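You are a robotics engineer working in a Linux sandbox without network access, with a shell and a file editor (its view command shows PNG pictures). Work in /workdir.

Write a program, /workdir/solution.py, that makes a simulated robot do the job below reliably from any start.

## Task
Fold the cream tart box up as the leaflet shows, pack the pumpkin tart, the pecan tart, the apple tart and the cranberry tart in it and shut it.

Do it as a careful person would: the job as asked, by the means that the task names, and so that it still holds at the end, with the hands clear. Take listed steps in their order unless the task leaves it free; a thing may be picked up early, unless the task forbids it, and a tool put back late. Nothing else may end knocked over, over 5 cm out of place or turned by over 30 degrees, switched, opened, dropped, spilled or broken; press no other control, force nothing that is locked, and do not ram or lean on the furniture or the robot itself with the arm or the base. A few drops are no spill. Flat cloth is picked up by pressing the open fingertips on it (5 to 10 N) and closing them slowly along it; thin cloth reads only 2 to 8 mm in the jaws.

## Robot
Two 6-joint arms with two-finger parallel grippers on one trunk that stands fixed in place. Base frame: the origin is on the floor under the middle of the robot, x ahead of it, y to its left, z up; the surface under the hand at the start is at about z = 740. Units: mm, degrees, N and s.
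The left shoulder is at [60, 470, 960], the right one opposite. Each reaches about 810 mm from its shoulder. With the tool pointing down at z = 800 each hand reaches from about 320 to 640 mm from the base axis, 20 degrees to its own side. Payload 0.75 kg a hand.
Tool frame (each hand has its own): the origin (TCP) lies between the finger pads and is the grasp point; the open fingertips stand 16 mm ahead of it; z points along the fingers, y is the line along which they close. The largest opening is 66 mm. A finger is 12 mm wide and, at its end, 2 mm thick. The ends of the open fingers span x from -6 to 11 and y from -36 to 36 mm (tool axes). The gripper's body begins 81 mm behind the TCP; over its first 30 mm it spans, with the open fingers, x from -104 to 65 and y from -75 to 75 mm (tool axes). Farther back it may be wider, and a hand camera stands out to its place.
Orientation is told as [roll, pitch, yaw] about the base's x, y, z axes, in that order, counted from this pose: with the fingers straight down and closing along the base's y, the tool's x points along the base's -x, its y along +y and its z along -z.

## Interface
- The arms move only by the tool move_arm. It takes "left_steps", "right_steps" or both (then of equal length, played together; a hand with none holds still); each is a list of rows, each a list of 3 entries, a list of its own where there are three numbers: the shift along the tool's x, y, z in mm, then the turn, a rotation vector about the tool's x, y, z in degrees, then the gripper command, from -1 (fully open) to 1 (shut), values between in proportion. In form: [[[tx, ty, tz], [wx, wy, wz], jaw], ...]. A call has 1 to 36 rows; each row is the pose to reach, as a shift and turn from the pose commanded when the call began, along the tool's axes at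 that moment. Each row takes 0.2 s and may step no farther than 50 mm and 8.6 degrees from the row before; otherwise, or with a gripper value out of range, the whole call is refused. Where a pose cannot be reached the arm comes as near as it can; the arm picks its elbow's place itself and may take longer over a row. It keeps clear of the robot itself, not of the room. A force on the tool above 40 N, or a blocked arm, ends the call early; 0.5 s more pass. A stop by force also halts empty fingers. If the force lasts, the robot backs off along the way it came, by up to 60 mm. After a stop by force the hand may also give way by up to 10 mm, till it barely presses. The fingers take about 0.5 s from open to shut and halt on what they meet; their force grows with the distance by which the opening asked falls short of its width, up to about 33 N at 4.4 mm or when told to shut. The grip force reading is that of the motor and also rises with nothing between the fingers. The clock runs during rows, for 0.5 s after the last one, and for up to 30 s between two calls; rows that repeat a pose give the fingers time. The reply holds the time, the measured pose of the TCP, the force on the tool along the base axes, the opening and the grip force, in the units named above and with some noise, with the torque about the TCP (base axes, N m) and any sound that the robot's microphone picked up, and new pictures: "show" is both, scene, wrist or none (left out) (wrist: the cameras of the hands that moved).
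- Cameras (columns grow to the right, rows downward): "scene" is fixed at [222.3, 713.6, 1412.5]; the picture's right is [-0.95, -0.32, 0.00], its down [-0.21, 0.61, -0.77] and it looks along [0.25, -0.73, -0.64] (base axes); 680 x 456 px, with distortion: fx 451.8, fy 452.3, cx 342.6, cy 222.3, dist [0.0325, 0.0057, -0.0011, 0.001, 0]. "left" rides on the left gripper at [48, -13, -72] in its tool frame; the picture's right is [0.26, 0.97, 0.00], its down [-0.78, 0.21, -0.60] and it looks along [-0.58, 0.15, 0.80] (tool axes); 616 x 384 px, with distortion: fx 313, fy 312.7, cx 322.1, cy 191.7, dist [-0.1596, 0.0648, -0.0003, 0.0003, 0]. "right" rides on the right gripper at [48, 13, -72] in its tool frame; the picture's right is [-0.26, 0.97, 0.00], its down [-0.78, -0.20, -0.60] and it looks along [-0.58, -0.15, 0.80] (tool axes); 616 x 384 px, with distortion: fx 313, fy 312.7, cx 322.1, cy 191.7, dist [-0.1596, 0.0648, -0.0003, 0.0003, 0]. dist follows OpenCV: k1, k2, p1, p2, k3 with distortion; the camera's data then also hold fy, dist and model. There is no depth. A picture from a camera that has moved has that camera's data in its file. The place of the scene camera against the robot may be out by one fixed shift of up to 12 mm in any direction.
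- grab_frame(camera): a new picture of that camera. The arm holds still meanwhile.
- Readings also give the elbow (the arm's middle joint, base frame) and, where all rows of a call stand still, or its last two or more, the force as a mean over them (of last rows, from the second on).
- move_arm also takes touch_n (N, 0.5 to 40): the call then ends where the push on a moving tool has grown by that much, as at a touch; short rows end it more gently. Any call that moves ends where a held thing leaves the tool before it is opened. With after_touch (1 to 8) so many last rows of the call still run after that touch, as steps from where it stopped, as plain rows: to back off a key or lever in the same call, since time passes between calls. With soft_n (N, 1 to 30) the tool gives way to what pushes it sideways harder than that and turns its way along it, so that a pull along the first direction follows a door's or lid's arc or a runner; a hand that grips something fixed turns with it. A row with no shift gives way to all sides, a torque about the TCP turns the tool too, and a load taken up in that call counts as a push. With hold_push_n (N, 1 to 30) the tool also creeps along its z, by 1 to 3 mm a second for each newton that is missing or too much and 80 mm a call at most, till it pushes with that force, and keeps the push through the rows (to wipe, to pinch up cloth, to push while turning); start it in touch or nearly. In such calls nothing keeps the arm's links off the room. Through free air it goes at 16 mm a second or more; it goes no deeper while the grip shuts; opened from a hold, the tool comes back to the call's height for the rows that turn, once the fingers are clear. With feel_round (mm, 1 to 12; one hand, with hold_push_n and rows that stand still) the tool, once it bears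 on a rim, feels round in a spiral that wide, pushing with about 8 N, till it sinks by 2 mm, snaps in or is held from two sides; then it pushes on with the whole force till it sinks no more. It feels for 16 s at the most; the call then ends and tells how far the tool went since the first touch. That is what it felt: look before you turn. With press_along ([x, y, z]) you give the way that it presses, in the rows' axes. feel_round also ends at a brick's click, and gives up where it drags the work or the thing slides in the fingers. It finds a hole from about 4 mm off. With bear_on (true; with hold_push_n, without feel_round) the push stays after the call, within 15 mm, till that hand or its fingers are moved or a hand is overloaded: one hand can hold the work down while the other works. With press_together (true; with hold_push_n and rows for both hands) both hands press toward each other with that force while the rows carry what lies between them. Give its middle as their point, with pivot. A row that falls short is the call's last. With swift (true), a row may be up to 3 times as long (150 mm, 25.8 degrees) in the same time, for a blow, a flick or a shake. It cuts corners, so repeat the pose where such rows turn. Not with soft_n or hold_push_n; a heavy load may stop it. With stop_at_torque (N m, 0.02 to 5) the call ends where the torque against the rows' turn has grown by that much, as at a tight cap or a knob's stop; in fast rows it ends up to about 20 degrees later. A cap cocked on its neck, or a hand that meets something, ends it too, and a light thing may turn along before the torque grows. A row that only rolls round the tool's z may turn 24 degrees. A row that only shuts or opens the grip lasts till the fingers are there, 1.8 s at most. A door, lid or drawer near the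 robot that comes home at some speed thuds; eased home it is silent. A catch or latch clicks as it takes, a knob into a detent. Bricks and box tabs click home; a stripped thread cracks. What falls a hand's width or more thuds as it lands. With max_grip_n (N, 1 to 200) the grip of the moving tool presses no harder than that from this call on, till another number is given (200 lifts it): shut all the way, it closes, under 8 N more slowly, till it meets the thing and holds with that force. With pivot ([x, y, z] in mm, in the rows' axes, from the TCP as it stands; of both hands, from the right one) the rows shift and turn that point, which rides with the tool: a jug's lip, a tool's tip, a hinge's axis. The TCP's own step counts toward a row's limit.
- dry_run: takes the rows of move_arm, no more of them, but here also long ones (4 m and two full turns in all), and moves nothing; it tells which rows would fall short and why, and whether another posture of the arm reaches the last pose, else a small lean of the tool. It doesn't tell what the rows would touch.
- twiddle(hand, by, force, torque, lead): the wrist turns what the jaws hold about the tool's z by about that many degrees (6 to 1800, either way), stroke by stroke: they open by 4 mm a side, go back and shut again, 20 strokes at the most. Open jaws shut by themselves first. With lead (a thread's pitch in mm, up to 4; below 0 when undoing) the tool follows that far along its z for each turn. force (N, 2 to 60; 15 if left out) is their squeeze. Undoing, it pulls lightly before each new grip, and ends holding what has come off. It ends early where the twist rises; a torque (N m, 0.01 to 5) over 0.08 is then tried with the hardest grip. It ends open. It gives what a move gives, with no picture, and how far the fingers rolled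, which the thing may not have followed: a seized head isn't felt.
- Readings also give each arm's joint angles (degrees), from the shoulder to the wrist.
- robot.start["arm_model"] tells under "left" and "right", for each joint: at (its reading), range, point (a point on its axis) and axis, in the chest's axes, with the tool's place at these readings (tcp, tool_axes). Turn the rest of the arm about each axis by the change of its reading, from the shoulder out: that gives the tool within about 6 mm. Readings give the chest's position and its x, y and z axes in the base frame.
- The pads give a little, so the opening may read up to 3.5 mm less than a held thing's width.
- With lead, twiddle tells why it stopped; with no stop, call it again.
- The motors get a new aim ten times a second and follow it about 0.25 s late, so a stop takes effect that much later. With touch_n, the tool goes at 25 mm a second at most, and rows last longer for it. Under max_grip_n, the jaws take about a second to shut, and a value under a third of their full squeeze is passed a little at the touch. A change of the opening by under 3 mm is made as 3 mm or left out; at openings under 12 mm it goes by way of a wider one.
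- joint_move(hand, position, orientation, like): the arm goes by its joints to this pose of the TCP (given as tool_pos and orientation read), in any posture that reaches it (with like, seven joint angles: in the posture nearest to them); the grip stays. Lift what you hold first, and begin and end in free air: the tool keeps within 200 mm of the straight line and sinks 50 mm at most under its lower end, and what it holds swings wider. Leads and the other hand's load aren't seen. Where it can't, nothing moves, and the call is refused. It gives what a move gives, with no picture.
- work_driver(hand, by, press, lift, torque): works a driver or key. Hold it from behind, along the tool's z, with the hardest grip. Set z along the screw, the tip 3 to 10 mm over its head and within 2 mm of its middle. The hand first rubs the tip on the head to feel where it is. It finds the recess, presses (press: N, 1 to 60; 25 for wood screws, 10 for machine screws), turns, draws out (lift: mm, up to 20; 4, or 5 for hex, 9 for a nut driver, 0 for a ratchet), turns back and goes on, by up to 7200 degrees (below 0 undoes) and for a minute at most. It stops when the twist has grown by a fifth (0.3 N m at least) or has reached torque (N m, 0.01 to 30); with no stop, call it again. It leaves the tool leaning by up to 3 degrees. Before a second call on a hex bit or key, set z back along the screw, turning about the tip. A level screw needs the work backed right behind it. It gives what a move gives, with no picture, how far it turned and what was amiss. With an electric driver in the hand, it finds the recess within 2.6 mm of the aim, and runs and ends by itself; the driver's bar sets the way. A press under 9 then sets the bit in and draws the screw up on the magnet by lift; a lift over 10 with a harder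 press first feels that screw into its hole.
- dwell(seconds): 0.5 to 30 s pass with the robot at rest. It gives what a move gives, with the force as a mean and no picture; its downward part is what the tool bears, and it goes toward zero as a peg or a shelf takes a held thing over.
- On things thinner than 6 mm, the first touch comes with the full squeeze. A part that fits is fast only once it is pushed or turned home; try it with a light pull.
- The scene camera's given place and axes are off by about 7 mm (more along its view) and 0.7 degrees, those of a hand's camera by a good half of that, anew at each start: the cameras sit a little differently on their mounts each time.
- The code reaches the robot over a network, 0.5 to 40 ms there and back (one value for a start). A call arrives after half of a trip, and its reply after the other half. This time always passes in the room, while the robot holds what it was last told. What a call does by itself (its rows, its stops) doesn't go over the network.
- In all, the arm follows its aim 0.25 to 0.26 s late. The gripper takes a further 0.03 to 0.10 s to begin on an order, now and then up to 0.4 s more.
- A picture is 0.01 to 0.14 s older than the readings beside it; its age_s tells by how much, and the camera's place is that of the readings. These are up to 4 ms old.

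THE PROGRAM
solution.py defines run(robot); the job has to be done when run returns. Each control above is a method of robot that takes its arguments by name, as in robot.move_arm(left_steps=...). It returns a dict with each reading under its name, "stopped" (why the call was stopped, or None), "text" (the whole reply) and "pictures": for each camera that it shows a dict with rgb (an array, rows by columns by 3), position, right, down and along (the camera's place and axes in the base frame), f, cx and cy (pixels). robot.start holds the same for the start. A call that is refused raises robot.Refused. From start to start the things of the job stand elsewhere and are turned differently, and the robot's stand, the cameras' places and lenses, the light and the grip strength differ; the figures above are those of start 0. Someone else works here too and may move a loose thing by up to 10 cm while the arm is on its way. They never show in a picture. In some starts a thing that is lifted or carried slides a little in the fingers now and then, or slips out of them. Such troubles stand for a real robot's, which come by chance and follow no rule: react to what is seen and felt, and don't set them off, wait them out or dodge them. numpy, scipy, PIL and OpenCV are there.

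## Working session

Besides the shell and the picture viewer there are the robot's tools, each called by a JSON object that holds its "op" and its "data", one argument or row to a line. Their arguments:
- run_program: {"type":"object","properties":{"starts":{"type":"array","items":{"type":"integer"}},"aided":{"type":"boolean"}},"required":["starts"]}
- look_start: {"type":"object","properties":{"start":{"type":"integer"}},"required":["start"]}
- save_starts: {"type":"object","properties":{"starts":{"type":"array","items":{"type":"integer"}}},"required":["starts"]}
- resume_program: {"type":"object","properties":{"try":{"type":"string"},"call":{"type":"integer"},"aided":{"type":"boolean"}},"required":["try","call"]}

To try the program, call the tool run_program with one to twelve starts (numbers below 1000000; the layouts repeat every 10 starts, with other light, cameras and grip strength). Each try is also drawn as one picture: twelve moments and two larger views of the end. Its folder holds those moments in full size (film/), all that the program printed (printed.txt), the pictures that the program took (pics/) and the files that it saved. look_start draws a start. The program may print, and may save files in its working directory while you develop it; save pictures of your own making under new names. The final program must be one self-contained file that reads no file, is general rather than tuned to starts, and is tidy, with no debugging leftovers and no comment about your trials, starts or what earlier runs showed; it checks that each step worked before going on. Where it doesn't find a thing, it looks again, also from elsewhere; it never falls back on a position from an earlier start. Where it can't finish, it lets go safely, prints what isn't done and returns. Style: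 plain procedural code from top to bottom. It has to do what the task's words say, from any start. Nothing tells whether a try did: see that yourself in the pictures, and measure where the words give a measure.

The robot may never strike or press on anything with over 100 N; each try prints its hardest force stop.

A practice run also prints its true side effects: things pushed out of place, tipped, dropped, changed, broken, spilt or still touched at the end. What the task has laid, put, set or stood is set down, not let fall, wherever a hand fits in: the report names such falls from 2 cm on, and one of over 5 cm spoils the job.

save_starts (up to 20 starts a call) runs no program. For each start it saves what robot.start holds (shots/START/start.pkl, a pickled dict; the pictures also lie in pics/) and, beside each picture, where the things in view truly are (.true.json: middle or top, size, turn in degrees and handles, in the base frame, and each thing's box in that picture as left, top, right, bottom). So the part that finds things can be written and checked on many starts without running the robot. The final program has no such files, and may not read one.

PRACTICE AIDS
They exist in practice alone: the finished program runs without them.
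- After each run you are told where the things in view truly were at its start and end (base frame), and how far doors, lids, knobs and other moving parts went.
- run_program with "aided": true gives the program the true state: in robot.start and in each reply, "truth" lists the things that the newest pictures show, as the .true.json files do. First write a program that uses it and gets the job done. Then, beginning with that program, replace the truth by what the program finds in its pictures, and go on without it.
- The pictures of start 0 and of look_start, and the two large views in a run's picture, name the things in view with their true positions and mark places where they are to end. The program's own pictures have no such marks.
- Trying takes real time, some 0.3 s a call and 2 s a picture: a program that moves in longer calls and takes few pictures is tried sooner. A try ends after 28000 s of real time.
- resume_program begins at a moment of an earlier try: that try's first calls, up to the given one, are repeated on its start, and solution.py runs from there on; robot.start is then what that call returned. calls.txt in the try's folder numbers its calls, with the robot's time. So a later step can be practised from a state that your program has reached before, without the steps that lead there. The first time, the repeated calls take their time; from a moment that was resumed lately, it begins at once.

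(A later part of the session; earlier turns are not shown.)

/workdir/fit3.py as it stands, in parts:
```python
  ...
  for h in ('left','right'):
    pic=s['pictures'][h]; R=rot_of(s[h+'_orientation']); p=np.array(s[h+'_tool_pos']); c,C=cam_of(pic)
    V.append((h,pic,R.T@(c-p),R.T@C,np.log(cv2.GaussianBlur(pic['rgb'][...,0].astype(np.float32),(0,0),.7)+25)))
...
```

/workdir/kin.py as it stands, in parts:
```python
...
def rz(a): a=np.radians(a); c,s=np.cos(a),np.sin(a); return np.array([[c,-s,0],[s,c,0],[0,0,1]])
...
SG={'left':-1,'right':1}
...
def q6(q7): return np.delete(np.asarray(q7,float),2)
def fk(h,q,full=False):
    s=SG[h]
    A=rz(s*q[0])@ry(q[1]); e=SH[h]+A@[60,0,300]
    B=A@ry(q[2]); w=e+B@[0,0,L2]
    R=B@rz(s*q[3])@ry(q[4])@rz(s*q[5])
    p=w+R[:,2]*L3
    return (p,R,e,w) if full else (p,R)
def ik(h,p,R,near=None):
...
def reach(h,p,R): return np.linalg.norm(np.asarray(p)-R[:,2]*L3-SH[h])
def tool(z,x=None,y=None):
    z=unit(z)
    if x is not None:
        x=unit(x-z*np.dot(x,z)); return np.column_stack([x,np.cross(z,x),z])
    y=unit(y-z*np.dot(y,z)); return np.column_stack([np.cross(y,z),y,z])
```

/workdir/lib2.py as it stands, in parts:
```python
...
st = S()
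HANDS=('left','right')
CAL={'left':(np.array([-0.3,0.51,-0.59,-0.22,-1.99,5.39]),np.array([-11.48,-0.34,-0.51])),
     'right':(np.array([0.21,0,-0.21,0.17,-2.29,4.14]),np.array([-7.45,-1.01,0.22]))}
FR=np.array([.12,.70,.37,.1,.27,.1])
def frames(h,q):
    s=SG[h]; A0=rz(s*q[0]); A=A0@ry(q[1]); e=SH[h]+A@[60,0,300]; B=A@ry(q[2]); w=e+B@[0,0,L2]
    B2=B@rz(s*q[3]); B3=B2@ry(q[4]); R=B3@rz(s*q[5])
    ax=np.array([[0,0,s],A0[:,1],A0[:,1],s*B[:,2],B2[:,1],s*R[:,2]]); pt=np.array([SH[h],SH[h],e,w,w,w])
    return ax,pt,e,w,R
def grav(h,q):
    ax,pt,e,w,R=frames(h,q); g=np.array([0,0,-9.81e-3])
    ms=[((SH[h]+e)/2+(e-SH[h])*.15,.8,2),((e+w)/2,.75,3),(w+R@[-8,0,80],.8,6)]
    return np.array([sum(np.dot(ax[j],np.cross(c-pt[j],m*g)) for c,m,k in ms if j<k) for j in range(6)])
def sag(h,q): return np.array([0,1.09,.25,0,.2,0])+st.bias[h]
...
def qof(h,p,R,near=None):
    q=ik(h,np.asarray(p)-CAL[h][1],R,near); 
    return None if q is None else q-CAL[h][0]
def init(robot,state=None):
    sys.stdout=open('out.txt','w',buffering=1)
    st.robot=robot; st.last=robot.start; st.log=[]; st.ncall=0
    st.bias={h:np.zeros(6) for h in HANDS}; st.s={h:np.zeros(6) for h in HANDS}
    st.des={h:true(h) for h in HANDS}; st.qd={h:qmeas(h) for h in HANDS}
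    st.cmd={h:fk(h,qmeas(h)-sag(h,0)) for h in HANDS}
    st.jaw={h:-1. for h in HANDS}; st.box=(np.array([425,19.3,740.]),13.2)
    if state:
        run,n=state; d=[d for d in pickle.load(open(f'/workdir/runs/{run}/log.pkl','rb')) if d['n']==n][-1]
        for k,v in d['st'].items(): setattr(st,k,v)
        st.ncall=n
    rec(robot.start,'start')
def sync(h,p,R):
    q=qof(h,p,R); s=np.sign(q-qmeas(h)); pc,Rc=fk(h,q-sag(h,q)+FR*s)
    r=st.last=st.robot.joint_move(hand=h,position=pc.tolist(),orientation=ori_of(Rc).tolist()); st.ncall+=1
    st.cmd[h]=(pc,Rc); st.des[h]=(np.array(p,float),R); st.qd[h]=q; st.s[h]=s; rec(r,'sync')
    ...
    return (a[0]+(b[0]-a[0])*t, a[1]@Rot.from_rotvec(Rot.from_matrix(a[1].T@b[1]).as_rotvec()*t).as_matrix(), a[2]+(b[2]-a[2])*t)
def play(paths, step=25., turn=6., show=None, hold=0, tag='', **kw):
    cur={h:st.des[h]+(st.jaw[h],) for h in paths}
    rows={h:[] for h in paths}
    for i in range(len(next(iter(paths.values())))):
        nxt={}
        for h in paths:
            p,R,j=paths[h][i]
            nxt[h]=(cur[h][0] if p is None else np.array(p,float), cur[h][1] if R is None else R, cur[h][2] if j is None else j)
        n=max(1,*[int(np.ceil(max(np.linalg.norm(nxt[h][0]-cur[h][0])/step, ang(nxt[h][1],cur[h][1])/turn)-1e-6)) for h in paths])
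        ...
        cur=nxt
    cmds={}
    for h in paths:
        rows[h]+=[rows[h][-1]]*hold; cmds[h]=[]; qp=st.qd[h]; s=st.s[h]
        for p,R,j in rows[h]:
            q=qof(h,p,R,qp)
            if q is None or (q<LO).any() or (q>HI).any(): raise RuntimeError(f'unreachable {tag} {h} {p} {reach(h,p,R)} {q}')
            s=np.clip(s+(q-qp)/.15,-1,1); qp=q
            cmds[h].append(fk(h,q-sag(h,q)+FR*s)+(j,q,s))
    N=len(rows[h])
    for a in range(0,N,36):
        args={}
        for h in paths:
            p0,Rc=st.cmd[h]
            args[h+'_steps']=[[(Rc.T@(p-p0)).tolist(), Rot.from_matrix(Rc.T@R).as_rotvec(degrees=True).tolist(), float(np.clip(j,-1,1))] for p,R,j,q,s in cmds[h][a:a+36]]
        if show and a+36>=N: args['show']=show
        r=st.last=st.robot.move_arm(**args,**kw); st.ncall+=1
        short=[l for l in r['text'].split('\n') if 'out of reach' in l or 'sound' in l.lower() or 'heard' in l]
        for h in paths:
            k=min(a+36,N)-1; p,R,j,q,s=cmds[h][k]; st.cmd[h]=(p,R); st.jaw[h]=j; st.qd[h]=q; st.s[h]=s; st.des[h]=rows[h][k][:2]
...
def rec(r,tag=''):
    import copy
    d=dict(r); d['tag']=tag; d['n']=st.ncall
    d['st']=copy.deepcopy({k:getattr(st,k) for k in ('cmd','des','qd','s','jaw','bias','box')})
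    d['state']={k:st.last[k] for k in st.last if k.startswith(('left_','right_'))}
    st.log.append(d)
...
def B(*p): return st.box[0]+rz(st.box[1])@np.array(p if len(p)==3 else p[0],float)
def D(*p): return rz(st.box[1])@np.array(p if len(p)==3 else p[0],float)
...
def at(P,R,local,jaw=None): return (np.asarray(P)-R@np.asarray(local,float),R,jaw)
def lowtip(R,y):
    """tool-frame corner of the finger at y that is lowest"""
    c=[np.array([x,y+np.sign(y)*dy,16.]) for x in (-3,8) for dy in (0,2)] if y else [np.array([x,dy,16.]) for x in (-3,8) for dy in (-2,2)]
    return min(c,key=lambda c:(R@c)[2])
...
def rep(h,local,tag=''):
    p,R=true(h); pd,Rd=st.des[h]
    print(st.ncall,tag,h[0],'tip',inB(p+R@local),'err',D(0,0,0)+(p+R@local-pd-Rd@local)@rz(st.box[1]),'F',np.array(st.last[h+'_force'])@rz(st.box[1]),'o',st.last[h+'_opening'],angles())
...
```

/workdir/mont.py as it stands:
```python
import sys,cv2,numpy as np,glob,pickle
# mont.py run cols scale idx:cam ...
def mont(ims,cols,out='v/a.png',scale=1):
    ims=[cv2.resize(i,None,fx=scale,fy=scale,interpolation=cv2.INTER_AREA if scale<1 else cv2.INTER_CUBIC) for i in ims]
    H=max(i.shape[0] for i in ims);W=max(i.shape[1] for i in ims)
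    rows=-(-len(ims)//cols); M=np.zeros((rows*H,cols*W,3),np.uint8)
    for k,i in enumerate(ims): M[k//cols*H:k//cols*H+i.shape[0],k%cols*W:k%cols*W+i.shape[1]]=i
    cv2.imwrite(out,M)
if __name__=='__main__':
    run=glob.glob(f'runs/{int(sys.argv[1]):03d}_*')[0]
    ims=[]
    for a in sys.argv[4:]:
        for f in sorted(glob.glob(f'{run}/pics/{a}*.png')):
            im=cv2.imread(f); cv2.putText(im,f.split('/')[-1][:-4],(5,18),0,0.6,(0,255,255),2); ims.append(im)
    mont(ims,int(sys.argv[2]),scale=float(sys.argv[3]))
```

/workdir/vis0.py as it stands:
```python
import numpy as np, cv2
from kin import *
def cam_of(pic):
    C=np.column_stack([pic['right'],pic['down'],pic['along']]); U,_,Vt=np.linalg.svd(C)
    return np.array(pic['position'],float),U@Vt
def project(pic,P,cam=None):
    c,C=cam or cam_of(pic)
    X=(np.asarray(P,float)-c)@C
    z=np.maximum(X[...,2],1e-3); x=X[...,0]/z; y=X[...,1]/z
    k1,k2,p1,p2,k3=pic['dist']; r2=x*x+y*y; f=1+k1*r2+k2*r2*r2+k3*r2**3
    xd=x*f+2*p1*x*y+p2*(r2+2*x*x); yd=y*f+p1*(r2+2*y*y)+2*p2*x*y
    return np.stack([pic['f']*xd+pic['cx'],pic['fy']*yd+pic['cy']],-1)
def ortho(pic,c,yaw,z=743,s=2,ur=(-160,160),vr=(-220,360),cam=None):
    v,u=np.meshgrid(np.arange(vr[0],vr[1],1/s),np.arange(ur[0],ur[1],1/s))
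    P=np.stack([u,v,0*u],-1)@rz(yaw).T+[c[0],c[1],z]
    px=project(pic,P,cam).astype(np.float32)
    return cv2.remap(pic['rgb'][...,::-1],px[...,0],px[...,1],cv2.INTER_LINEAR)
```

{"op": "run_program", "data": {
  "starts": [0],
  "aided": true
}}

```text
start 0: the program ran to its end; ended at 80 s after 31 calls; force stops 0; side effects: tart box is still touched; picture: runs/010_start0/film.png
truly, at the start (base frame, mm): cream tart box middle [425.0, 19.0, 741.0], turned 13.0 degrees; pumpkin tart middle [360.0, -273.0, 762.0], turned -77.0 degrees; cream tart box inside top [424.0, 21.0, 743.0], turned 13.0 degrees; pecan tart middle [379.0, -356.0, 762.0], turned -37.0 degrees; apple tart middle [454.0, -252.0, 762.0], turned 3.0 degrees; cranberry tart middle [472.0, -335.0, 762.0], turned 43.0 degrees; cream tart box left side middle [321.0, -5.0, 741.0], turned to 0.0 degrees (shut 90.0, open 0.0); cream tart box left front ear middle [345.0, -110.0, 741.0], turned to -0.0 degrees (shut 90.0, open 0.0); cream tart box left back ear middle [296.0, 99.0, 741.0], turned to 0.0 degrees (shut 90.0, open 0.0); cream tart box front wall middle [449.0, -85.0, 741.0], turned to -0.0 degrees (shut 90.0, open 0.0); cream tart box back wall middle [400.0, 124.0, 741.0], turned to -0.0 degrees (shut 90.0, open 0.0); cream tart box wall top middle [456.0, -113.0, 741.0], turned to -0.0 degrees (shut 90.0, open 0.0); cream tart box inner wall middle [463.0, -141.0, 741.0], turned to -0.0 degrees (shut 90.0, open 0.0); cream tart box left lid wing middle [282.0, 204.0, 741.0], turned to 0.0 degrees (shut 90.0, open 0.0); serving board middle [416.0, -304.0, 746.0], turned -77.0 degrees; cream tart box right side middle [529.0, 44.0, 741.0], turned to -0.0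 degrees (shut 90.0, open 0.0)
truly, at the end (base frame, mm): cream tart box middle [429.0, 24.0, 741.0], turned 14.0 degrees; pumpkin tart middle [360.0, -273.0, 762.0], turned -77.0 degrees; cream tart box inside top [428.0, 26.0, 743.0], turned 14.0 degrees; pecan tart middle [379.0, -356.0, 762.0], turned -37.0 degrees; apple tart middle [454.0, -252.0, 762.0], turned 3.0 degrees; cranberry tart middle [472.0, -335.0, 762.0], turned 43.0 degrees; cream tart box front wall middle [454.0, -80.0, 742.0], turned to 0.0 degrees (shut 90.0, open 0.0); cream tart box wall top middle [461.0, -108.0, 742.0], turned to -0.0 degrees (shut 90.0, open 0.0); cream tart box inner wall middle [468.0, -135.0, 742.0], turned to -0.0 degrees (shut 90.0, open 0.0); cream tart box left side middle [325.0, -1.0, 742.0], turned to 0.0 degrees (shut 90.0, open 0.0); cream tart box left front ear middle [350.0, -105.0, 742.0], turned to -0.0 degrees (shut 90.0, open 0.0); cream tart box left back ear middle [300.0, 103.0, 742.0], turned to 0.0 degrees (shut 90.0, open 0.0); cream tart box right front ear middle [558.0, -55.0, 742.0], turned to -0.0 degrees (shut 90.0, open 0.0); cream tart box right side middle [533.0, 50.0, 742.0], turned to 0.0 degrees (shut 90.0, open 0.0); cream tart box back wall middle [403.0, 129.0, 741.0], turned to 0.0 degrees (shut 90.0, open 0.0); cream tart box left lid wing middle [285.0, 208.0, 742.0], turned to 0.0 degrees (shut 90.0, open 0.0)
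truly, parts that move: cream tart box left side turns from 90 (shut) to 0 (open) degrees: 0 at the start, 0 to 0 on the way, 0 at the end; cream tart box left front ear turns from 90 (shut) to 0 (open) degrees: -0 at the start, -0 to -0 on the way, -0 at the end; cream tart box left back ear turns from 90 (shut) to 0 (open) degrees: 0 at the start, 0 to 0 on the way, 0 at the end; cream tart box front wall turns from 90 (shut) to 0 (open) degrees: -0 at the start, -0 to -0 on the way, 0 at the end; cream tart box back wall turns from 90 (shut) to 0 (open) degrees: -0 at the start, -0 to -0 on the way, 0 at the end; cream tart box wall top turns from 90 (shut) to 0 (open) degrees: -0 at the start, -0 to -0 on the way, -0 at the end; cream tart box inner wall turns from 90 (shut) to 0 (open) degrees: -0 at the start, -0 to -0 on the way, -0 at the end; cream tart box left lid wing turns from 90 (shut) to 0 (open) degrees: 0 at the start, 0 to 0 on the way, 0 at the end
```

```bash
cd /workdir; cat > o.sh <<'EOF'
#!/bin/bash
r=$(ls -d /workdir/runs/* | tail -1); echo $r; cat $r/out.txt
EOF
chmod +x o.sh; ./o.sh
```

```text
/workdir/runs/010_start0
3 above r tip [ -0.2 -49.6  14. ] err [-0.2  0.4 -1. ] F [-2.3 -1.   1.7] o 0.0  box [425.0, 19.0, 741.0] y13 t0
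4 hold r tip [  4.7 -47.4   3.2] err [4.7 2.6 8.2] F [-5.7 -3.6 10.5] o 0.0  box [428.0, 23.0, 741.0] y14 t0
x axis [ 0.2 -0.7  0.7]
5  l tip [-142.8   44.7   40.3] err [-0.8 -0.3  0.3] F [-0.1 -0.3  0.4] o 66.0  box [428.0, 24.0, 741.0] y14 t0
6  l tip [-142.4   44.5    8. ] err [-0.4 -0.5 -0. ] F [-0.4  2.3  2.3] o 66.0  box [428.0, 24.0, 741.0] y14 t0
7 down l tip [-142.3   44.    -1.4] err [-0.3 -1.  -0.4] F [0.  1.3 2.1] o 66.0  box [428.0, 24.0, 741.0] y14 t0
8 in l tip [-141.3   43.2   -1.7] err [-5.3 -1.8 -1.7] F [-2.5  3.7  0.9] o 66.0  box [428.0, 24.0, 741.0] y14 t0
9 in l tip [-141.4   42.4   -1.2] err [-9.4 -2.6 -1.2] F [-3.2  4.4  4.6] o 66.0  box [428.0, 24.0, 741.0] y14 t0
10 in l tip [-141.3   42.    -1.4] err [-13.3  -3.   -1.4] F [-5.1  6.2  6. ] o 66.0  box [428.0, 24.0, 741.0] y14 t0
11 arc 5 l tip [-140.4   43.    -0.2] err [-12.6  -2.   -4.2] F [-2.4 -2.6 -5.3] o 66.0  box [428.0, 24.0, 741.0] y14 t0
12 arc 10 l tip [-127.3   45.1    8.2] err [-0.   0.1  0.1] F [ 1.  -3.4 -3. ] o 66.0  box [428.0, 24.0, 741.0] y14 t0
13 arc 20 l tip [-123.2   46.9   11.7] err [-2.3  1.9 -2.7] F [-0.3  0.7 -2.6] o 66.0  box [428.0, 24.0, 741.0] y14 t0
14 arc 30 l tip [-118.8   45.    21.2] err [-0.9  0.   0.2] F [ 0.9 -1.7 -2.7] o 66.0  box [428.0, 24.0, 741.0] y14 t0
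15 arc 45 l tip [-112.6   45.7   28.2] err [-1.4  0.7 -1.5] F [-0.3  0.4 -2.5] o 66.0  box [428.0, 24.0, 741.0] y14 t0
16 arc 60 l tip [-104.    45.5   35.5] err [-1.5  0.5 -0.9] F [-0.6 -0.6 -2.8] o 66.0  box [428.0, 24.0, 741.0] y14 t0
17 arc 75 l tip [-94.4  44.2  40. ] err [-2.  -0.8 -0.6] F [-0.7 -0.5 -3.1] o 66.0  box [428.0, 24.0, 741.0] y14 t0
18 arc 90 l tip [-84.   45.3  41.5] err [-2.5  0.3 -0.5] F [-1.1  1.1 -0.4] o 66.0  box [428.0, 24.0, 741.0] y14 t0
19 over 90 l tip [-82.5  45.1  41.8] err [-1.   0.1 -0.2] F [-0.8  1.3 -1.8] o 66.0  box [428.0, 24.0, 741.0] y14 t0
20 back l tip [-109.3   45.    32.3] err [-0.8  0.   0.1] F [ 0.8 -0.6  1.2] o 66.0  box [428.0, 24.0, 741.0] y14 t0
21 dwell l tip [-109.2   45.6   31.9] err [-0.7  0.6 -0.2] F [0.3 0.3 0.8] o 66.0  box [429.0, 24.0, 741.0] y14 t0
22 over 110 l tip [-68.3  45.2  42.1] err [-1.2  0.2 -0.4] F [-2.1  2.5  2. ] o 66.0  box [429.0, 24.0, 741.0] y14 t0
23 back l tip [-108.3   47.7   30.2] err [ 0.2  2.7 -2. ] F [-0.2  0.1  0.9] o 66.0  box [429.0, 24.0, 741.0] y14 t0
24 dwell l tip [-108.7   48.2   29.6] err [-0.2  3.2 -2.6] F [-0.4  2.5  1.1] o 66.0  box [429.0, 24.0, 741.0] y14 t0
25 over 130 l tip [-56.5  46.2  34.4] err [-2.   1.2 -0.8] F [-2.   2.3  1.4] o 66.0  box [429.0, 24.0, 741.0] y14 t0
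26 back l tip [-109.1   45.1   32.6] err [-0.6  0.1  0.5] F [ 1.1 -0.2  1.5] o 66.0  box [429.0, 24.0, 741.0] y14 t0
27 dwell l tip [-109.1   46.    31.4] err [-0.6  1.  -0.7] F [-0.3  0.8  1.3] o 66.0  box [429.0, 24.0, 741.0] y14 t0
28 over 150 l tip [-45.   45.5  24.9] err [0.1 0.5 0.9] F [-2.1  2.   2.4] o 66.0  box [429.0, 24.0, 741.0] y14 t0
29 back l tip [-107.7   44.4   32.2] err [ 0.8 -0.6 -0. ] F [ 0.6 -1.2  1.2] o 66.0  box [429.0, 24.0, 741.0] y14 t0
30 dwell l tip [-108.    45.4   30.8] err [ 0.5  0.4 -1.4] F [-0.7  0.4  1.2] o 66.0  box [429.0, 24.0, 741.0] y14 t0
31 end l tip [-131.2   44.5   90.1] err [-1.2 -0.5  0.1] F [ 0.7 -3.1 -2.8] o 66.0  box [429.0, 24.0, 741.0] y14 t0
31  r tip [  5.7 -45.9   3.1] err [5.7 4.1 8.1] F [-2.4 -1.5  8.1] o 0.0  box [429.0, 24.0, 741.0] y14 t0
```

```bash
cd /workdir; cat > m.py <<'EOF'
import sys,cv2,pickle,glob,numpy as np
from mont import mont
# m.py cols scale [run] : all pictures (or those of calls n) of a run's log
args=sys.argv[1:]; cols=int(args[0]); scale=float(args[1]); rest=args[2:]
run=sorted(glob.glob('runs/*'))[-1]
if rest and rest[0][0]=='r': run=glob.glob(f'runs/{int(rest[0][1:]):03d}_*')[0]; rest=rest[1:]
L=pickle.load(open(run+'/log.pkl','rb')); ims=[]
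for d in L:
    for c,p in d['pictures'].items():
        if (not rest and d['tag']!='start') or str(d['n']) in rest or f"{d['n']}{c[0]}" in rest or (c[0] in rest and d['tag']!='start'):
            im=(255*(p['rgb'][...,::-1]/255.)**.75).astype(np.uint8).copy(); cv2.putText(im,f"{d['n']} {c} {d['tag']}",(5,20),0,.7,(0,255,255),2); ims.append(im)
mont(ims,cols,scale=scale); print(len(ims))
EOF
python3 m.py 2 1 6 12
```

```text
4
```

View /workdir/v/a.png

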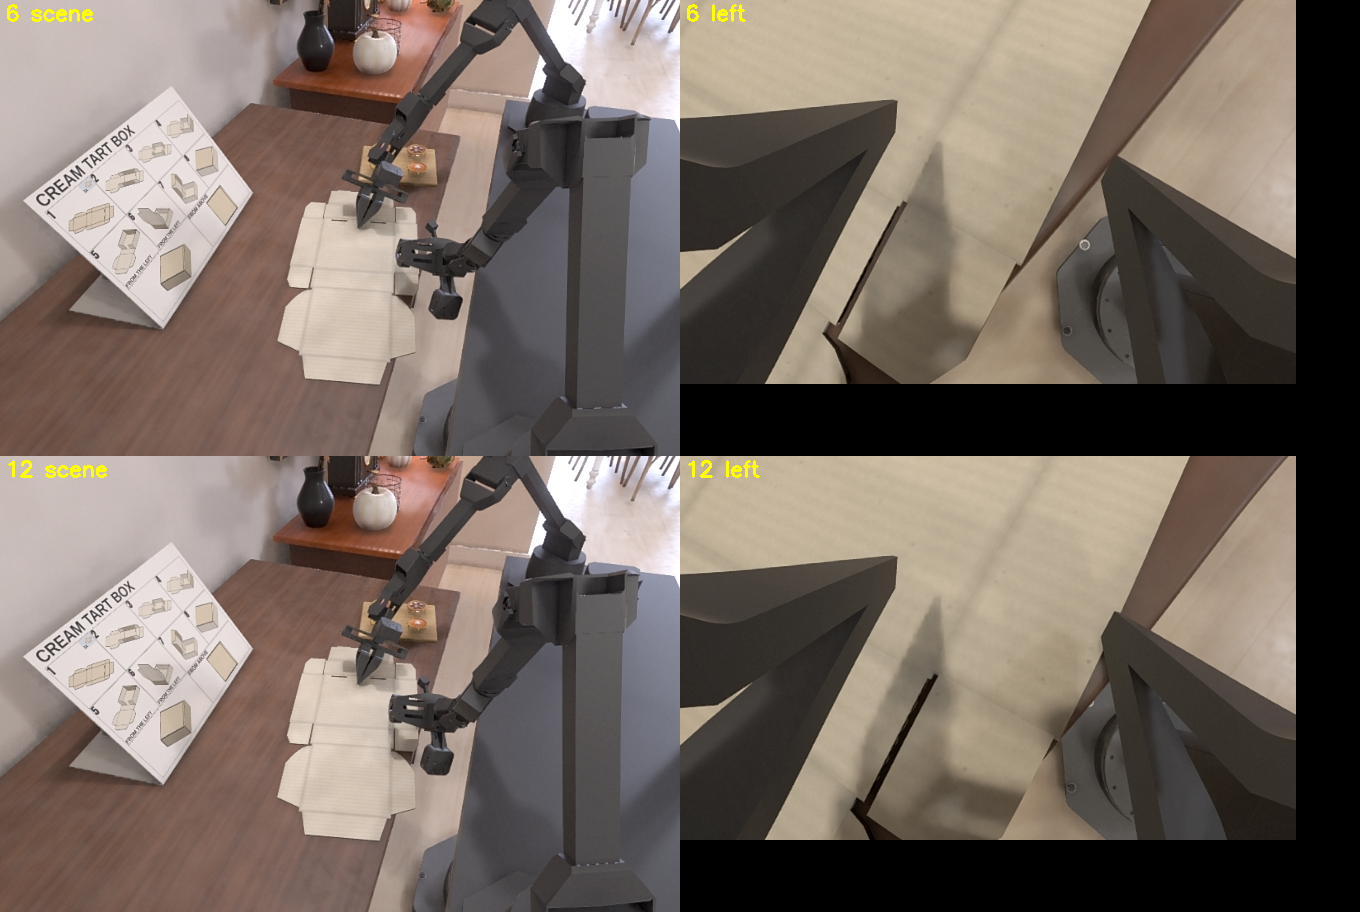

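```bash
cd /workdir; cat > t3.py <<'EOF'
from lib2 import *
np.set_printoptions(suppress=True,precision=3,linewidth=170)
L=[d for d in pickle.load(open('runs/008_start0/log.pkl','rb'))][3:]
n=[i for i,d in enumerate(L) if d['stopped']][0]; L=L[:n]
for d in L: d['c']=d['cmd']
L2_=pickle.load(open('runs/010_start0/log.pkl','rb'))[3:]
for d in L2_: d['c']=d['st']['cmd']
for h in HANDS:
    A=[];T=[];G=[]
    for d in L+L2_:
        q=q6(d[h+'_joint angles']); ax,pt,e,w,R=frames(h,q); p=fk(h,q)[0]
        J=np.cross(ax,p-pt)/1000; T.append(J@d[h+'_force']+ax@d[h+'_wrist_torque']); A.append(q-ik(h,*d['c'][h])); G.append(grav(h,q))
    A,T,G=map(np.array,(A,T,G))
    for j in range(6):
        X=np.c_[T[:,j],G[:,j],np.ones(len(A))]; c=np.linalg.lstsq(X,A[:,j],rcond=None)[0]
        print(h,j,'deg/Nm, deg/Ggrav, const',c,'res',(A[:,j]-X@c).std().round(3),'G',G[:,j].min().round(2),G[:,j].max().round(2),'T',T[:,j].std().round(2))
EOF
python3 t3.py
```

```text
left 0 deg/Nm, deg/Ggrav, const [0.504 0.    0.015] res 0.22 G 0.0 0.0 T 0.33
left 1 deg/Nm, deg/Ggrav, const [ 0.317 -0.09   1.488] res 0.429 G 5.52 6.65 T 1.83
left 2 deg/Nm, deg/Ggrav, const [0.421 0.044 0.045] res 0.217 G 1.84 2.93 T 0.65
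left 3 deg/Nm, deg/Ggrav, const [ 2.507  1.026 -0.21 ] res 0.525 G -0.2 0.13 T 0.06
left 4 deg/Nm, deg/Ggrav, const [0.192 0.488 0.101] res 0.302 G -0.42 0.31 T 0.39
left 5 deg/Nm, deg/Ggrav, const [-1.765  0.919  0.224] res 0.62 G -0.0 0.03 T 0.03
right 0 deg/Nm, deg/Ggrav, const [ 0.074  0.    -0.041] res 0.136 G 0.0 0.0 T 0.26
right 1 deg/Nm, deg/Ggrav, const [ 0.191 -0.161  1.989] res 0.454 G 6.12 8.08 T 2.26
right 2 deg/Nm, deg/Ggrav, const [ 0.332  0.96  -2.387] res 0.223 G 2.68 3.03 T 0.94
right 3 deg/Nm, deg/Ggrav, const [-0.485  3.379  0.162] res 0.356 G -0.22 0.0 T 0.13
right 4 deg/Nm, deg/Ggrav, const [-0.023  0.056  0.173] res 0.29 G -0.11 0.35 T 0.37
right 5 deg/Nm, deg/Ggrav, const [  2.461 -19.151   0.446] res 0.381 G -0.03 0.03 T 0.04
```

```bash
cd /workdir; cat > t3.py <<'EOF'
from lib2 import *
np.set_printoptions(suppress=True,precision=2,linewidth=170)
L=[d for d in pickle.load(open('runs/008_start0/log.pkl','rb'))][3:]
n=[i for i,d in enumerate(L) if d['stopped']][0]; L=L[:n]
for h in HANDS:
  for d in L[40:46]+[d for d in L if d['tag']=='press'][4:]:
    q=q6(d[h+'_joint angles']); ax,pt,e,w,R=frames(h,q); p=fk(h,q)[0]
    J=np.cross(ax,p-pt)/1000; print(h[0],d['tag'],'tau',J@d[h+'_force']+ax@d[h+'_wrist_torque'],'dq',q-ik(h,*d['cmd'][h]),q.round())
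EOF
python3 t3.py
```

```text
l id tau [ 0.46  0.87  0.57  0.02  0.12 -0.  ] dq [ 0.11  1.31  0.41  0.15 -0.09 -0.18] [ 40.  18. 117.  34.  27.   7.]
l id tau [-0.08  0.23 -0.33  0.01 -0.13 -0.02] dq [ 0.05  0.89 -0.02  0.41  0.08 -0.54] [ 38.  18. 118.  32.  25.  15.]
l id tau [0.17 0.13 0.31 0.01 0.09 0.03] dq [ 0.24  0.9   0.15 -0.64  0.05  0.63] [ 38.  18. 118.  32.  25.  17.]
l id tau [-0.5   0.04  0.56 -0.05  0.24  0.07] dq [ 0.16  0.52  0.15 -0.37  0.76  0.53] [ 38.  18. 118.  31.  25.  17.]
l id tau [ 0.22  0.04 -0.82  0.08 -0.41 -0.03] dq [-0.4   1.03 -0.08  0.08 -0.17 -0.37] [ 38.  18. 119.  35.  26.  11.]
l id tau [-0.17  0.36 -0.24  0.04 -0.32  0.03] dq [ 0.01  1.04  0.01 -0.67 -0.23  0.69] [ 39.  18. 120.  35.  27.  11.]
l press tau [ 0.59 -0.54  0.41  0.01  0.45 -0.  ] dq [ 0.14  0.45  0.25 -1.5   0.43  1.68] [ 42.  32. 113.  51.  12.  -3.]
l press tau [ 0.22 -0.62  0.17 -0.03  0.25 -0.04] dq [ 0.14  0.39  0.29 -1.08  0.38  1.09] [ 42.  32. 113.  54.  11.  -6.]
l press tau [ 0.41 -2.11  0.29 -0.04  0.5  -0.04] dq [ 0.14  0.12  0.33 -1.32  0.42  1.36] [ 42.  33. 113.  55.  11.  -7.]
l press tau [ 0.15 -4.69  0.48 -0.04  0.77 -0.03] dq [ 0.14 -0.25  0.28 -0.93  0.44  1.  ] [ 42.  33. 113.  57.  11. -10.]
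l press tau [ 0.09 -6.21  0.41 -0.04  0.92 -0.02] dq [ 0.14 -0.62  0.34 -1.31  0.46  1.41] [ 42.  33. 113.  59.  11. -11.]
l press tau [-0.04 -7.79  0.41 -0.01  1.   -0.  ] dq [ 0.04 -1.    0.4  -1.35  0.55  1.49] [ 41.  33. 113.  61.  10. -13.]
l press tau [ 0.2  -9.2   0.94 -0.05  1.4  -0.01] dq [ 0.04 -1.37  0.47 -0.76  0.54  0.92] [ 41.  33. 113.  64.  10. -16.]
l press tau [  0.04 -10.16   0.84  -0.05   1.39  -0.01] dq [ 0.04 -1.75  0.45 -0.82  0.61  1.02] [ 41.  33. 113.  66.  10. -18.]
r id tau [ 0.08 -0.3  -0.65  0.04 -0.17 -0.01] dq [-0.18  0.92 -0.04  0.86  0.54 -1.01] [ 40.  23. 113.  29.  18.  17.]
r id tau [-0.04 -0.53  0.53 -0.04  0.29  0.02] dq [-0.19  0.4   0.67  0.07 -0.13 -0.55] [ 40.  23. 111.  31.  24.  17.]
r id tau [ 0.1   0.18  0.75 -0.11  0.38 -0.05] dq [-0.27  0.39  0.49  0.43  0.27 -0.45] [ 40.  23. 111.  32.  24.  18.]
r id tau [-0.01  0.1   0.19 -0.06 -0.   -0.01] dq [-0.16  1.07  0.48  0.18  0.21 -0.24] [ 40.  23. 111.  33.  25.  18.]
r id tau [0.07 1.19 0.36 0.   0.08 0.02] dq [-0.12  2.03  0.26  0.49  0.67 -0.39] [ 38.  22. 111.  29.  20.  24.]
r id tau [-0.03  0.95 -0.31 -0.06 -0.21 -0.07] dq [ 0.06  1.8   0.22  0.25  0.35 -0.44] [ 38.  22. 111.  30.  20.  24.]
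r press tau [ 0.08  0.07  0.99 -0.05  0.59 -0.02] dq [-0.02  0.4   0.88  0.07  0.   -0.2 ] [50. 44. 88. 14. 20. 41.]
r press tau [ 0.07 -0.44  0.42 -0.03  0.36 -0.02] dq [-0.02  0.22  0.92  0.04  0.03 -0.15] [50. 44. 88. 14. 20. 41.]
r press tau [-0.01 -0.11  0.58 -0.05  0.39 -0.03] dq [-0.02  0.34  0.86 -0.1  -0.04  0.1 ] [50. 44. 88. 14. 19. 41.]
r press tau [-0.32 -1.3   0.39 -0.06  0.45 -0.02] dq [-0.02  0.05  0.81 -0.24  0.08  0.16] [50. 45. 88. 14. 19. 41.]
r press tau [ 0.14 -3.87 -0.67  0.04  0.17 -0.02] dq [-0.12 -0.04  0.57  0.21  0.1  -0.08] [50. 45. 88. 15. 19. 40.]
r press tau [-0.42 -4.73 -0.21 -0.03  0.59 -0.02] dq [-0.12 -0.33  0.54  0.05  0.42  0.19] [50. 45. 88. 15. 19. 40.]
r press tau [-0.35 -6.   -0.36 -0.04  0.71 -0.05] dq [-0.12 -0.52  0.2  -0.01  0.53  0.16] [50. 45. 87. 15. 18. 40.]
r press tau [-0.3  -7.65 -0.68  0.    0.75 -0.03] dq [-0.12 -0.72  0.18  0.02  0.64  0.24] [50. 45. 87. 16. 18. 40.]
```

```bash
cd /workdir; python3 - <<'EOF'
s=open('lib2.py').read()
s=s.replace("cmds[h].append(fk(h,q-sag(h,q)+FR*s)+(j,q,s))","""F0=st.force[h]; F1=np.array((force or {}).get(h,F0),float); F=F0+(F1-F0)*min(1,(len(cmds[h])+1)/max(1,min(ramp,len(rows[h]))))
            ax,pt,e,w,Rq=frames(h,q); tau=np.cross(ax,fk(h,q)[0]+Rq[:,2]*16-pt)@F/1000
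            s=s*max(0,1-np.linalg.norm(F)/6)
            cmds[h].append(fk(h,q-sag(h,q)+FR*s+CO*tau)+(j,q,s))""")
s=s.replace("def play(paths, step=25., turn=6., show=None, hold=0, tag='', **kw):","def play(paths, step=25., turn=6., show=None, hold=0, tag='', force=None, ramp=4, **kw):")
s=s.replace("    N=len(rows[h])\n","    N=len(rows[h])\n    for h in force or {}: st.force[h]=np.array(force[h],float)\n")
s=s.replace("FR=np.array(","CO=np.array([.4,.22,.25,.5,.35,.5])\nFR=np.array(")
s=s.replace("    st.jaw={h:-1. for h in HANDS};","    st.force={h:np.zeros(3) for h in HANDS}; st.jaw={h:-1. for h in HANDS};")
s=s.replace("'bias','box')","'bias','box','force')")
open('lib2.py','w').write(s)
EOF
cat > solution.py <<'EOF'
import sys; sys.path.insert(0,'/workdir')
from lib2 import *
@guard
def run(robot):
    init(robot)
    Rr=tool(D(.3,.55,-.8),x=D(0,-1,0)); hr=lowtip(Rr,0)
    sync('left',*at(B(0,130,120),tool(D(0,-.6,-.8),x=D(0,1,0)),[0,0,16])[:2])
    sync('right',*at(B(-10,-50,80),Rr,hr)[:2])
    play({'right':[at(B(-10,-50,15),Rr,hr,1)]},hold=2); rep('right',hr,'above')
    play({'right':[at(B(-10,-50,2.5),Rr,hr,1)]},step=4,hold=1); rep('right',hr,'touch')
    play({'right':[at(B(-10,-50,2.5),Rr,hr,1)]},hold=5,force={'right':[0,0,-14]}); rep('right',hr,'hold')
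    z=D(-np.sin(np.radians(18)),-.66,-.68)
    R=tool(z,y=D(-1,0,0)); c=lowtip(R,-33); c[1]=-33; V=60
    play({'left':[at(B(142,V,40),R,c,-1)]}); rep('left',c)
    play({'left':[at(B(140,V,8),R,c,-1)]},step=8); rep('left',c)
    play({'left':[at(B(139,V,0),R,c,-1)]},step=3,hold=2); rep('left',c,'down')
    for u in (134,131,128):
        play({'left':[at(B(u,V,0),R,c)]},step=2,hold=2); rep('left',c,'in')
    for a in (5,10,20,30,45,60,75,90):
        r=46.5 if a<20 else 42
        play({'left':[at(B(81.5+r*np.cos(np.radians(a)),V,r*np.sin(np.radians(a))),R,c)]},step=3,hold=2,show='both' if a in(10,90) else None); rep('left',c,f'arc {a}')
    for top in (90,110,130,150):
        path=[at(B(81.5+42*np.cos(np.radians(a)),V,42*np.sin(np.radians(a))+(3 if a>90 else 0)),R,c) for a in range(40,top+1,10)]
        play({'left':path},step=8,hold=2); rep('left',c,f'over {top}')
        play({'left':path[::-1]},step=8,hold=2); rep('left',c,f'back')
        st.last=robot.dwell(seconds=5); st.ncall+=1; rep('left',c,'dwell')
    play({'left':[at(B(130,V,90),R,c)]},show='both'); rep('left',c,'end'); rep('right',hr)
EOF
```

```text
(no output)
```

{"op": "run_program", "data": {
  "starts": [0],
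  "aided": true
}}

```text
start 0: the program ran to its end; ended at 83 s after 32 calls; force stops 0; side effects: tart box is still touched; picture: runs/011_start0/film.png
truly, at the start (base frame, mm): cream tart box middle [425.0, 19.0, 741.0], turned 13.0 degrees; pumpkin tart middle [360.0, -273.0, 762.0], turned -77.0 degrees; cream tart box inside top [424.0, 21.0, 743.0], turned 13.0 degrees; pecan tart middle [379.0, -356.0, 762.0], turned -37.0 degrees; apple tart middle [454.0, -252.0, 762.0], turned 3.0 degrees; cranberry tart middle [472.0, -335.0, 762.0], turned 43.0 degrees; cream tart box left side middle [321.0, -5.0, 741.0], turned to 0.0 degrees (shut 90.0, open 0.0); cream tart box left front ear middle [345.0, -110.0, 741.0], turned to -0.0 degrees (shut 90.0, open 0.0); cream tart box left back ear middle [296.0, 99.0, 741.0], turned to 0.0 degrees (shut 90.0, open 0.0); cream tart box front wall middle [449.0, -85.0, 741.0], turned to -0.0 degrees (shut 90.0, open 0.0); cream tart box back wall middle [400.0, 124.0, 741.0], turned to -0.0 degrees (shut 90.0, open 0.0); cream tart box wall top middle [456.0, -113.0, 741.0], turned to -0.0 degrees (shut 90.0, open 0.0); cream tart box inner wall middle [463.0, -141.0, 741.0], turned to -0.0 degrees (shut 90.0, open 0.0); cream tart box left lid wing middle [282.0, 204.0, 741.0], turned to 0.0 degrees (shut 90.0, open 0.0); serving board middle [416.0, -304.0, 746.0], turned -77.0 degrees; cream tart box right side middle [529.0, 44.0, 741.0], turned to -0.0 degrees (shut 90.0, open 0.0)
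truly, at the end (base frame, mm): cream tart box middle [424.0, 19.0, 741.0], turned 14.0 degrees; pumpkin tart middle [360.0, -273.0, 762.0], turned -77.0 degrees; cream tart box inside top [423.0, 21.0, 743.0], turned 14.0 degrees; pecan tart middle [379.0, -356.0, 762.0], turned -37.0 degrees; apple tart middle [454.0, -252.0, 762.0], turned 3.0 degrees; cranberry tart middle [472.0, -335.0, 762.0], turned 43.0 degrees; cream tart box front wall middle [449.0, -85.0, 742.0], turned to 0.0 degrees (shut 90.0, open 0.0); cream tart box left side middle [320.0, -6.0, 741.0], turned to 0.0 degrees (shut 90.0, open 0.0); cream tart box left front ear middle [345.0, -111.0, 742.0], turned to 0.0 degrees (shut 90.0, open 0.0); cream tart box right back ear middle [502.0, 149.0, 742.0], turned to -0.0 degrees (shut 90.0, open 0.0); cream tart box inner wall middle [463.0, -140.0, 742.0], turned to -0.0 degrees (shut 90.0, open 0.0); cream tart box right side middle [528.0, 45.0, 742.0], turned to 1.3 degrees (shut 90.0, open 0.0); cream tart box right front ear middle [553.0, -59.0, 742.0], turned to 0.0 degrees (shut 90.0, open 0.0); cream tart box back wall middle [398.0, 124.0, 741.0], turned to 0.0 degrees (shut 90.0, open 0.0); cream tart box right lid wing middle [467.0, 249.0, 742.0], turned to 0.0 degrees (shut 90.0, open 0.0); cream tart box left back ear middle [294.0, 98.0, 742.0], turned to 0.0 degrees (shut 90.0, open 0.0)
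truly, parts that move: cream tart box left side turns from 90 (shut) to 0 (open) degrees: 0 at the start, 0 to 0 on the way, 0 at the end; cream tart box left front ear turns from 90 (shut) to 0 (open) degrees: -0 at the start, -0 to -0 on the way, 0 at the end; cream tart box left back ear turns from 90 (shut) to 0 (open) degrees: 0 at the start, 0 to 0 on the way, 0 at the end; cream tart box front wall turns from 90 (shut) to 0 (open) degrees: -0 at the start, -0 to -0 on the way, 0 at the end; cream tart box back wall turns from 90 (shut) to 0 (open) degrees: -0 at the start, -0 to -0 on the way, 0 at the end; cream tart box wall top turns from 90 (shut) to 0 (open) degrees: -0 at the start, -0 to -0 on the way, -0 at the end; cream tart box inner wall turns from 90 (shut) to 0 (open) degrees: -0 at the start, -0 to -0 on the way, -0 at the end; cream tart box left lid wing turns from 90 (shut) to 0 (open) degrees: 0 at the start, 0 to 0 on the way, 0 at the end
```

```bash
cd /workdir; ./o.sh
```

```text
/workdir/runs/011_start0
3 above r tip [ -9.5 -50.4  14.1] err [ 0.5 -0.4 -0.9] F [-2.2 -1.   1.7] o 0.0  box [425.0, 19.0, 741.0] y13 t0
4 touch r tip [ -8.9 -50.3   3.4] err [ 1.1 -0.3  0.9] F [-3.6 -3.1  3.6] o 0.0  box [425.0, 20.0, 742.0] y13 t0
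5 hold r tip [ -8.8 -49.9   3.4] err [1.2 0.1 0.9] F [ 3.1  2.7 11.6] o 0.0  box [425.0, 20.0, 741.0] y13 t0
6  l tip [142.8  61.2  38.6] err [ 0.8  1.2 -1.4] F [-3.7  4.   2.3] o 66.0  box [425.0, 20.0, 741.0] y13 t0
7  l tip [142.6  62.    5.7] err [ 2.6  2.  -2.3] F [-3.7  3.6  1.7] o 66.0  box [425.0, 20.0, 741.0] y13 t0
8 down l tip [141.8  61.5  -2.1] err [ 2.8  1.5 -2.1] F [-2.9  2.7  2.4] o 66.0  box [425.0, 20.0, 741.0] y13 t0
9 in l tip [139.4  62.6  -2.7] err [ 5.4  2.6 -2.7] F [ 6.8 -5.  -0.9] o 66.0  box [425.0, 20.0, 741.0] y13 t0
10 in l tip [138.2  63.   -1.5] err [ 7.2  3.  -1.5] F [ 6.2 -3.2 -1.6] o 66.0  box [425.0, 20.0, 741.0] y13 t0
11 in l tip [134.1  63.9  -2.4] err [ 6.1  3.9 -2.4] F [ 6.  -3.7 -1. ] o 66.0  box [425.0, 19.0, 741.0] y13 t0
12 arc 5 l tip [130.7  64.   -1.6] err [ 2.9  4.  -5.7] F [ 7.6 -4.4 -3.8] o 66.0 RS=1 box [425.0, 19.0, 741.0] y13 t0
13 arc 10 l tip [129.4  65.2  -0.2] err [ 2.1  5.2 -8.2] F [ 3.7 -3.  -3.5] o 66.0 RS=2 box [424.0, 20.0, 741.0] y14 t0
14 arc 20 l tip [120.6  62.5   8.3] err [-0.4  2.5 -6. ] F [ 5.8 -3.4 -3.9] o 66.0 RS=1 box [424.0, 20.0, 741.0] y14 t0
15 arc 30 l tip [117.3  61.4  14.8] err [-0.5  1.4 -6.2] F [ 5.  -4.2 -3.1] o 66.0 RS=1 box [424.0, 20.0, 741.0] y14 t0
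16 arc 45 l tip [111.1  62.7  23.4] err [-0.1  2.7 -6.2] F [ 5.2 -3.7 -2.8] o 66.0 RS=1 box [424.0, 20.0, 741.0] y14 t0
17 arc 60 l tip [102.3  61.8  30.6] err [-0.2  1.8 -5.8] F [ 4.8 -2.9 -3.2] o 66.0 RS=1 box [424.0, 20.0, 741.0] y14 t0
18 arc 75 l tip [91.9 61.6 34.3] err [-0.5  1.6 -6.2] F [ 5.4 -3.5 -3.3] o 66.0 RS=1 box [424.0, 20.0, 741.0] y14 t0
19 arc 90 l tip [81.6 61.3 37. ] err [ 0.1  1.3 -5. ] F [ 4.1 -3.6 -2.3] o 66.0 RS=1 box [424.0, 20.0, 741.0] y14 t0
20 over 90 l tip [81.2 60.4 37.9] err [-0.3  0.4 -4.1] F [ 4.7 -3.4 -3.1] o 66.0 RS=1 box [424.0, 20.0, 741.0] y14 t0
21 back l tip [113.   60.7  25.2] err [-0.7  0.7 -1.8] F [-5.1  2.5  1.6] o 66.0 RS=1 box [424.0, 20.0, 741.0] y14 t0
22 dwell l tip [114.5  60.9  25.3] err [ 0.8  0.9 -1.7] F [-3.   2.2  0.6] o 66.0 RS=1 box [424.0, 20.0, 741.0] y14 t0
23 over 110 l tip [67.8 61.2 36.4] err [ 0.7  1.2 -6. ] F [ 4.2 -2.5 -3.2] o 66.0 RS=1 box [424.0, 20.0, 741.0] y14 t0
24 back l tip [113.5  60.7  25.5] err [-0.2  0.7 -1.5] F [-4.3  2.   1.8] o 66.0 RS=1 box [424.0, 20.0, 741.0] y14 t0
25 dwell l tip [114.5  60.9  25.6] err [ 0.9  0.9 -1.4] F [-3.3  2.7  1. ] o 66.0 RS=1 box [424.0, 20.0, 741.0] y14 t0
26 over 130 l tip [54.  61.6 30.8] err [-0.5  1.6 -4.3] F [ 3.3 -3.3 -3.2] o 66.0 RS=1 box [424.0, 20.0, 741.0] y14 t0
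27 back l tip [114.6  60.4  26. ] err [ 0.9  0.4 -1. ] F [-3.8  3.4  1.8] o 66.0 RS=1 box [424.0, 20.0, 741.0] y14 t0
28 dwell l tip [115.   60.3  26.3] err [ 1.3  0.3 -0.7] F [-4.1  1.9  0.1] o 66.0 RS=1 box [424.0, 19.0, 741.0] y14 t0
29 over 150 l tip [46.9 60.3 23.1] err [ 1.8  0.3 -0.9] F [0.6 0.1 0.8] o 66.0 RS=1 box [424.0, 19.0, 741.0] y14 t0
30 back l tip [114.1  60.   25.7] err [ 0.4 -0.  -1.3] F [-5.3  3.7  1.8] o 66.0 RS=1 box [424.0, 19.0, 741.0] y14 t0
31 dwell l tip [114.2  59.7  26.3] err [ 0.5 -0.3 -0.7] F [-3.   1.7  1. ] o 66.0 RS=1 box [424.0, 19.0, 741.0] y14 t0
32 end l tip [129.   60.6  84.5] err [-1.   0.6 -5.5] F [ 0.1 -0.3 -1.6] o 66.0 RS=1 box [424.0, 19.0, 741.0] y14 t0
32  r tip [ -9.7 -49.6   2.8] err [0.3 0.4 0.3] F [-0.1  0.2 14.3] o 0.0 RS=1 box [424.0, 19.0, 741.0] y14 t0
```

```bash
cd /workdir; cat > solution.py <<'EOF'
import sys; sys.path.insert(0,'/workdir')
from lib2 import *
@guard
def run(robot):
    init(robot); rng=np.random.default_rng(1)
    for h in HANDS:
        sync(h,np.array([380,-SG[h]*200,900.]),tool([.1,SG[h]*.2,-1],x=np.array([-1.,0,0])))
    for k in range(60):
        paths={}
        for h in HANDS:
            q0=st.qd[h]
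            while True:
                if k%3==0:
                    p=np.array([rng.uniform(280,480),-SG[h]*rng.uniform(90,330),rng.uniform(830,900)])
                    R=tool([rng.uniform(-.5,.6),SG[h]*rng.uniform(-.3,.8),-1],x=rz(rng.uniform(-60,60))@[-1.,0,0]); q=qof(h,p,R)
                else: q=q0+rng.uniform(-1,1,6)*[2,2,2,4,4,4]
                if q is None: continue
                p,R=fk(h,q+CAL[h][0])
                if reach(h,p,R)<598 and 20<q[4]<118 and q[1]<66 and abs(q[3])<100 and abs(q[5])<150 and p[2]>815: break
            n=8 if k%3==0 else 2
            paths[h]=[(lambda a:(a[0]+CAL[h][1],a[1],-1))(fk(h,CAL[h][0]+q0+(q-q0)*s)) for s in np.linspace(0,1,n+1)[1:]]
        play(paths,tag='id',hold=k%2)
EOF
```

```text
(no output)
```

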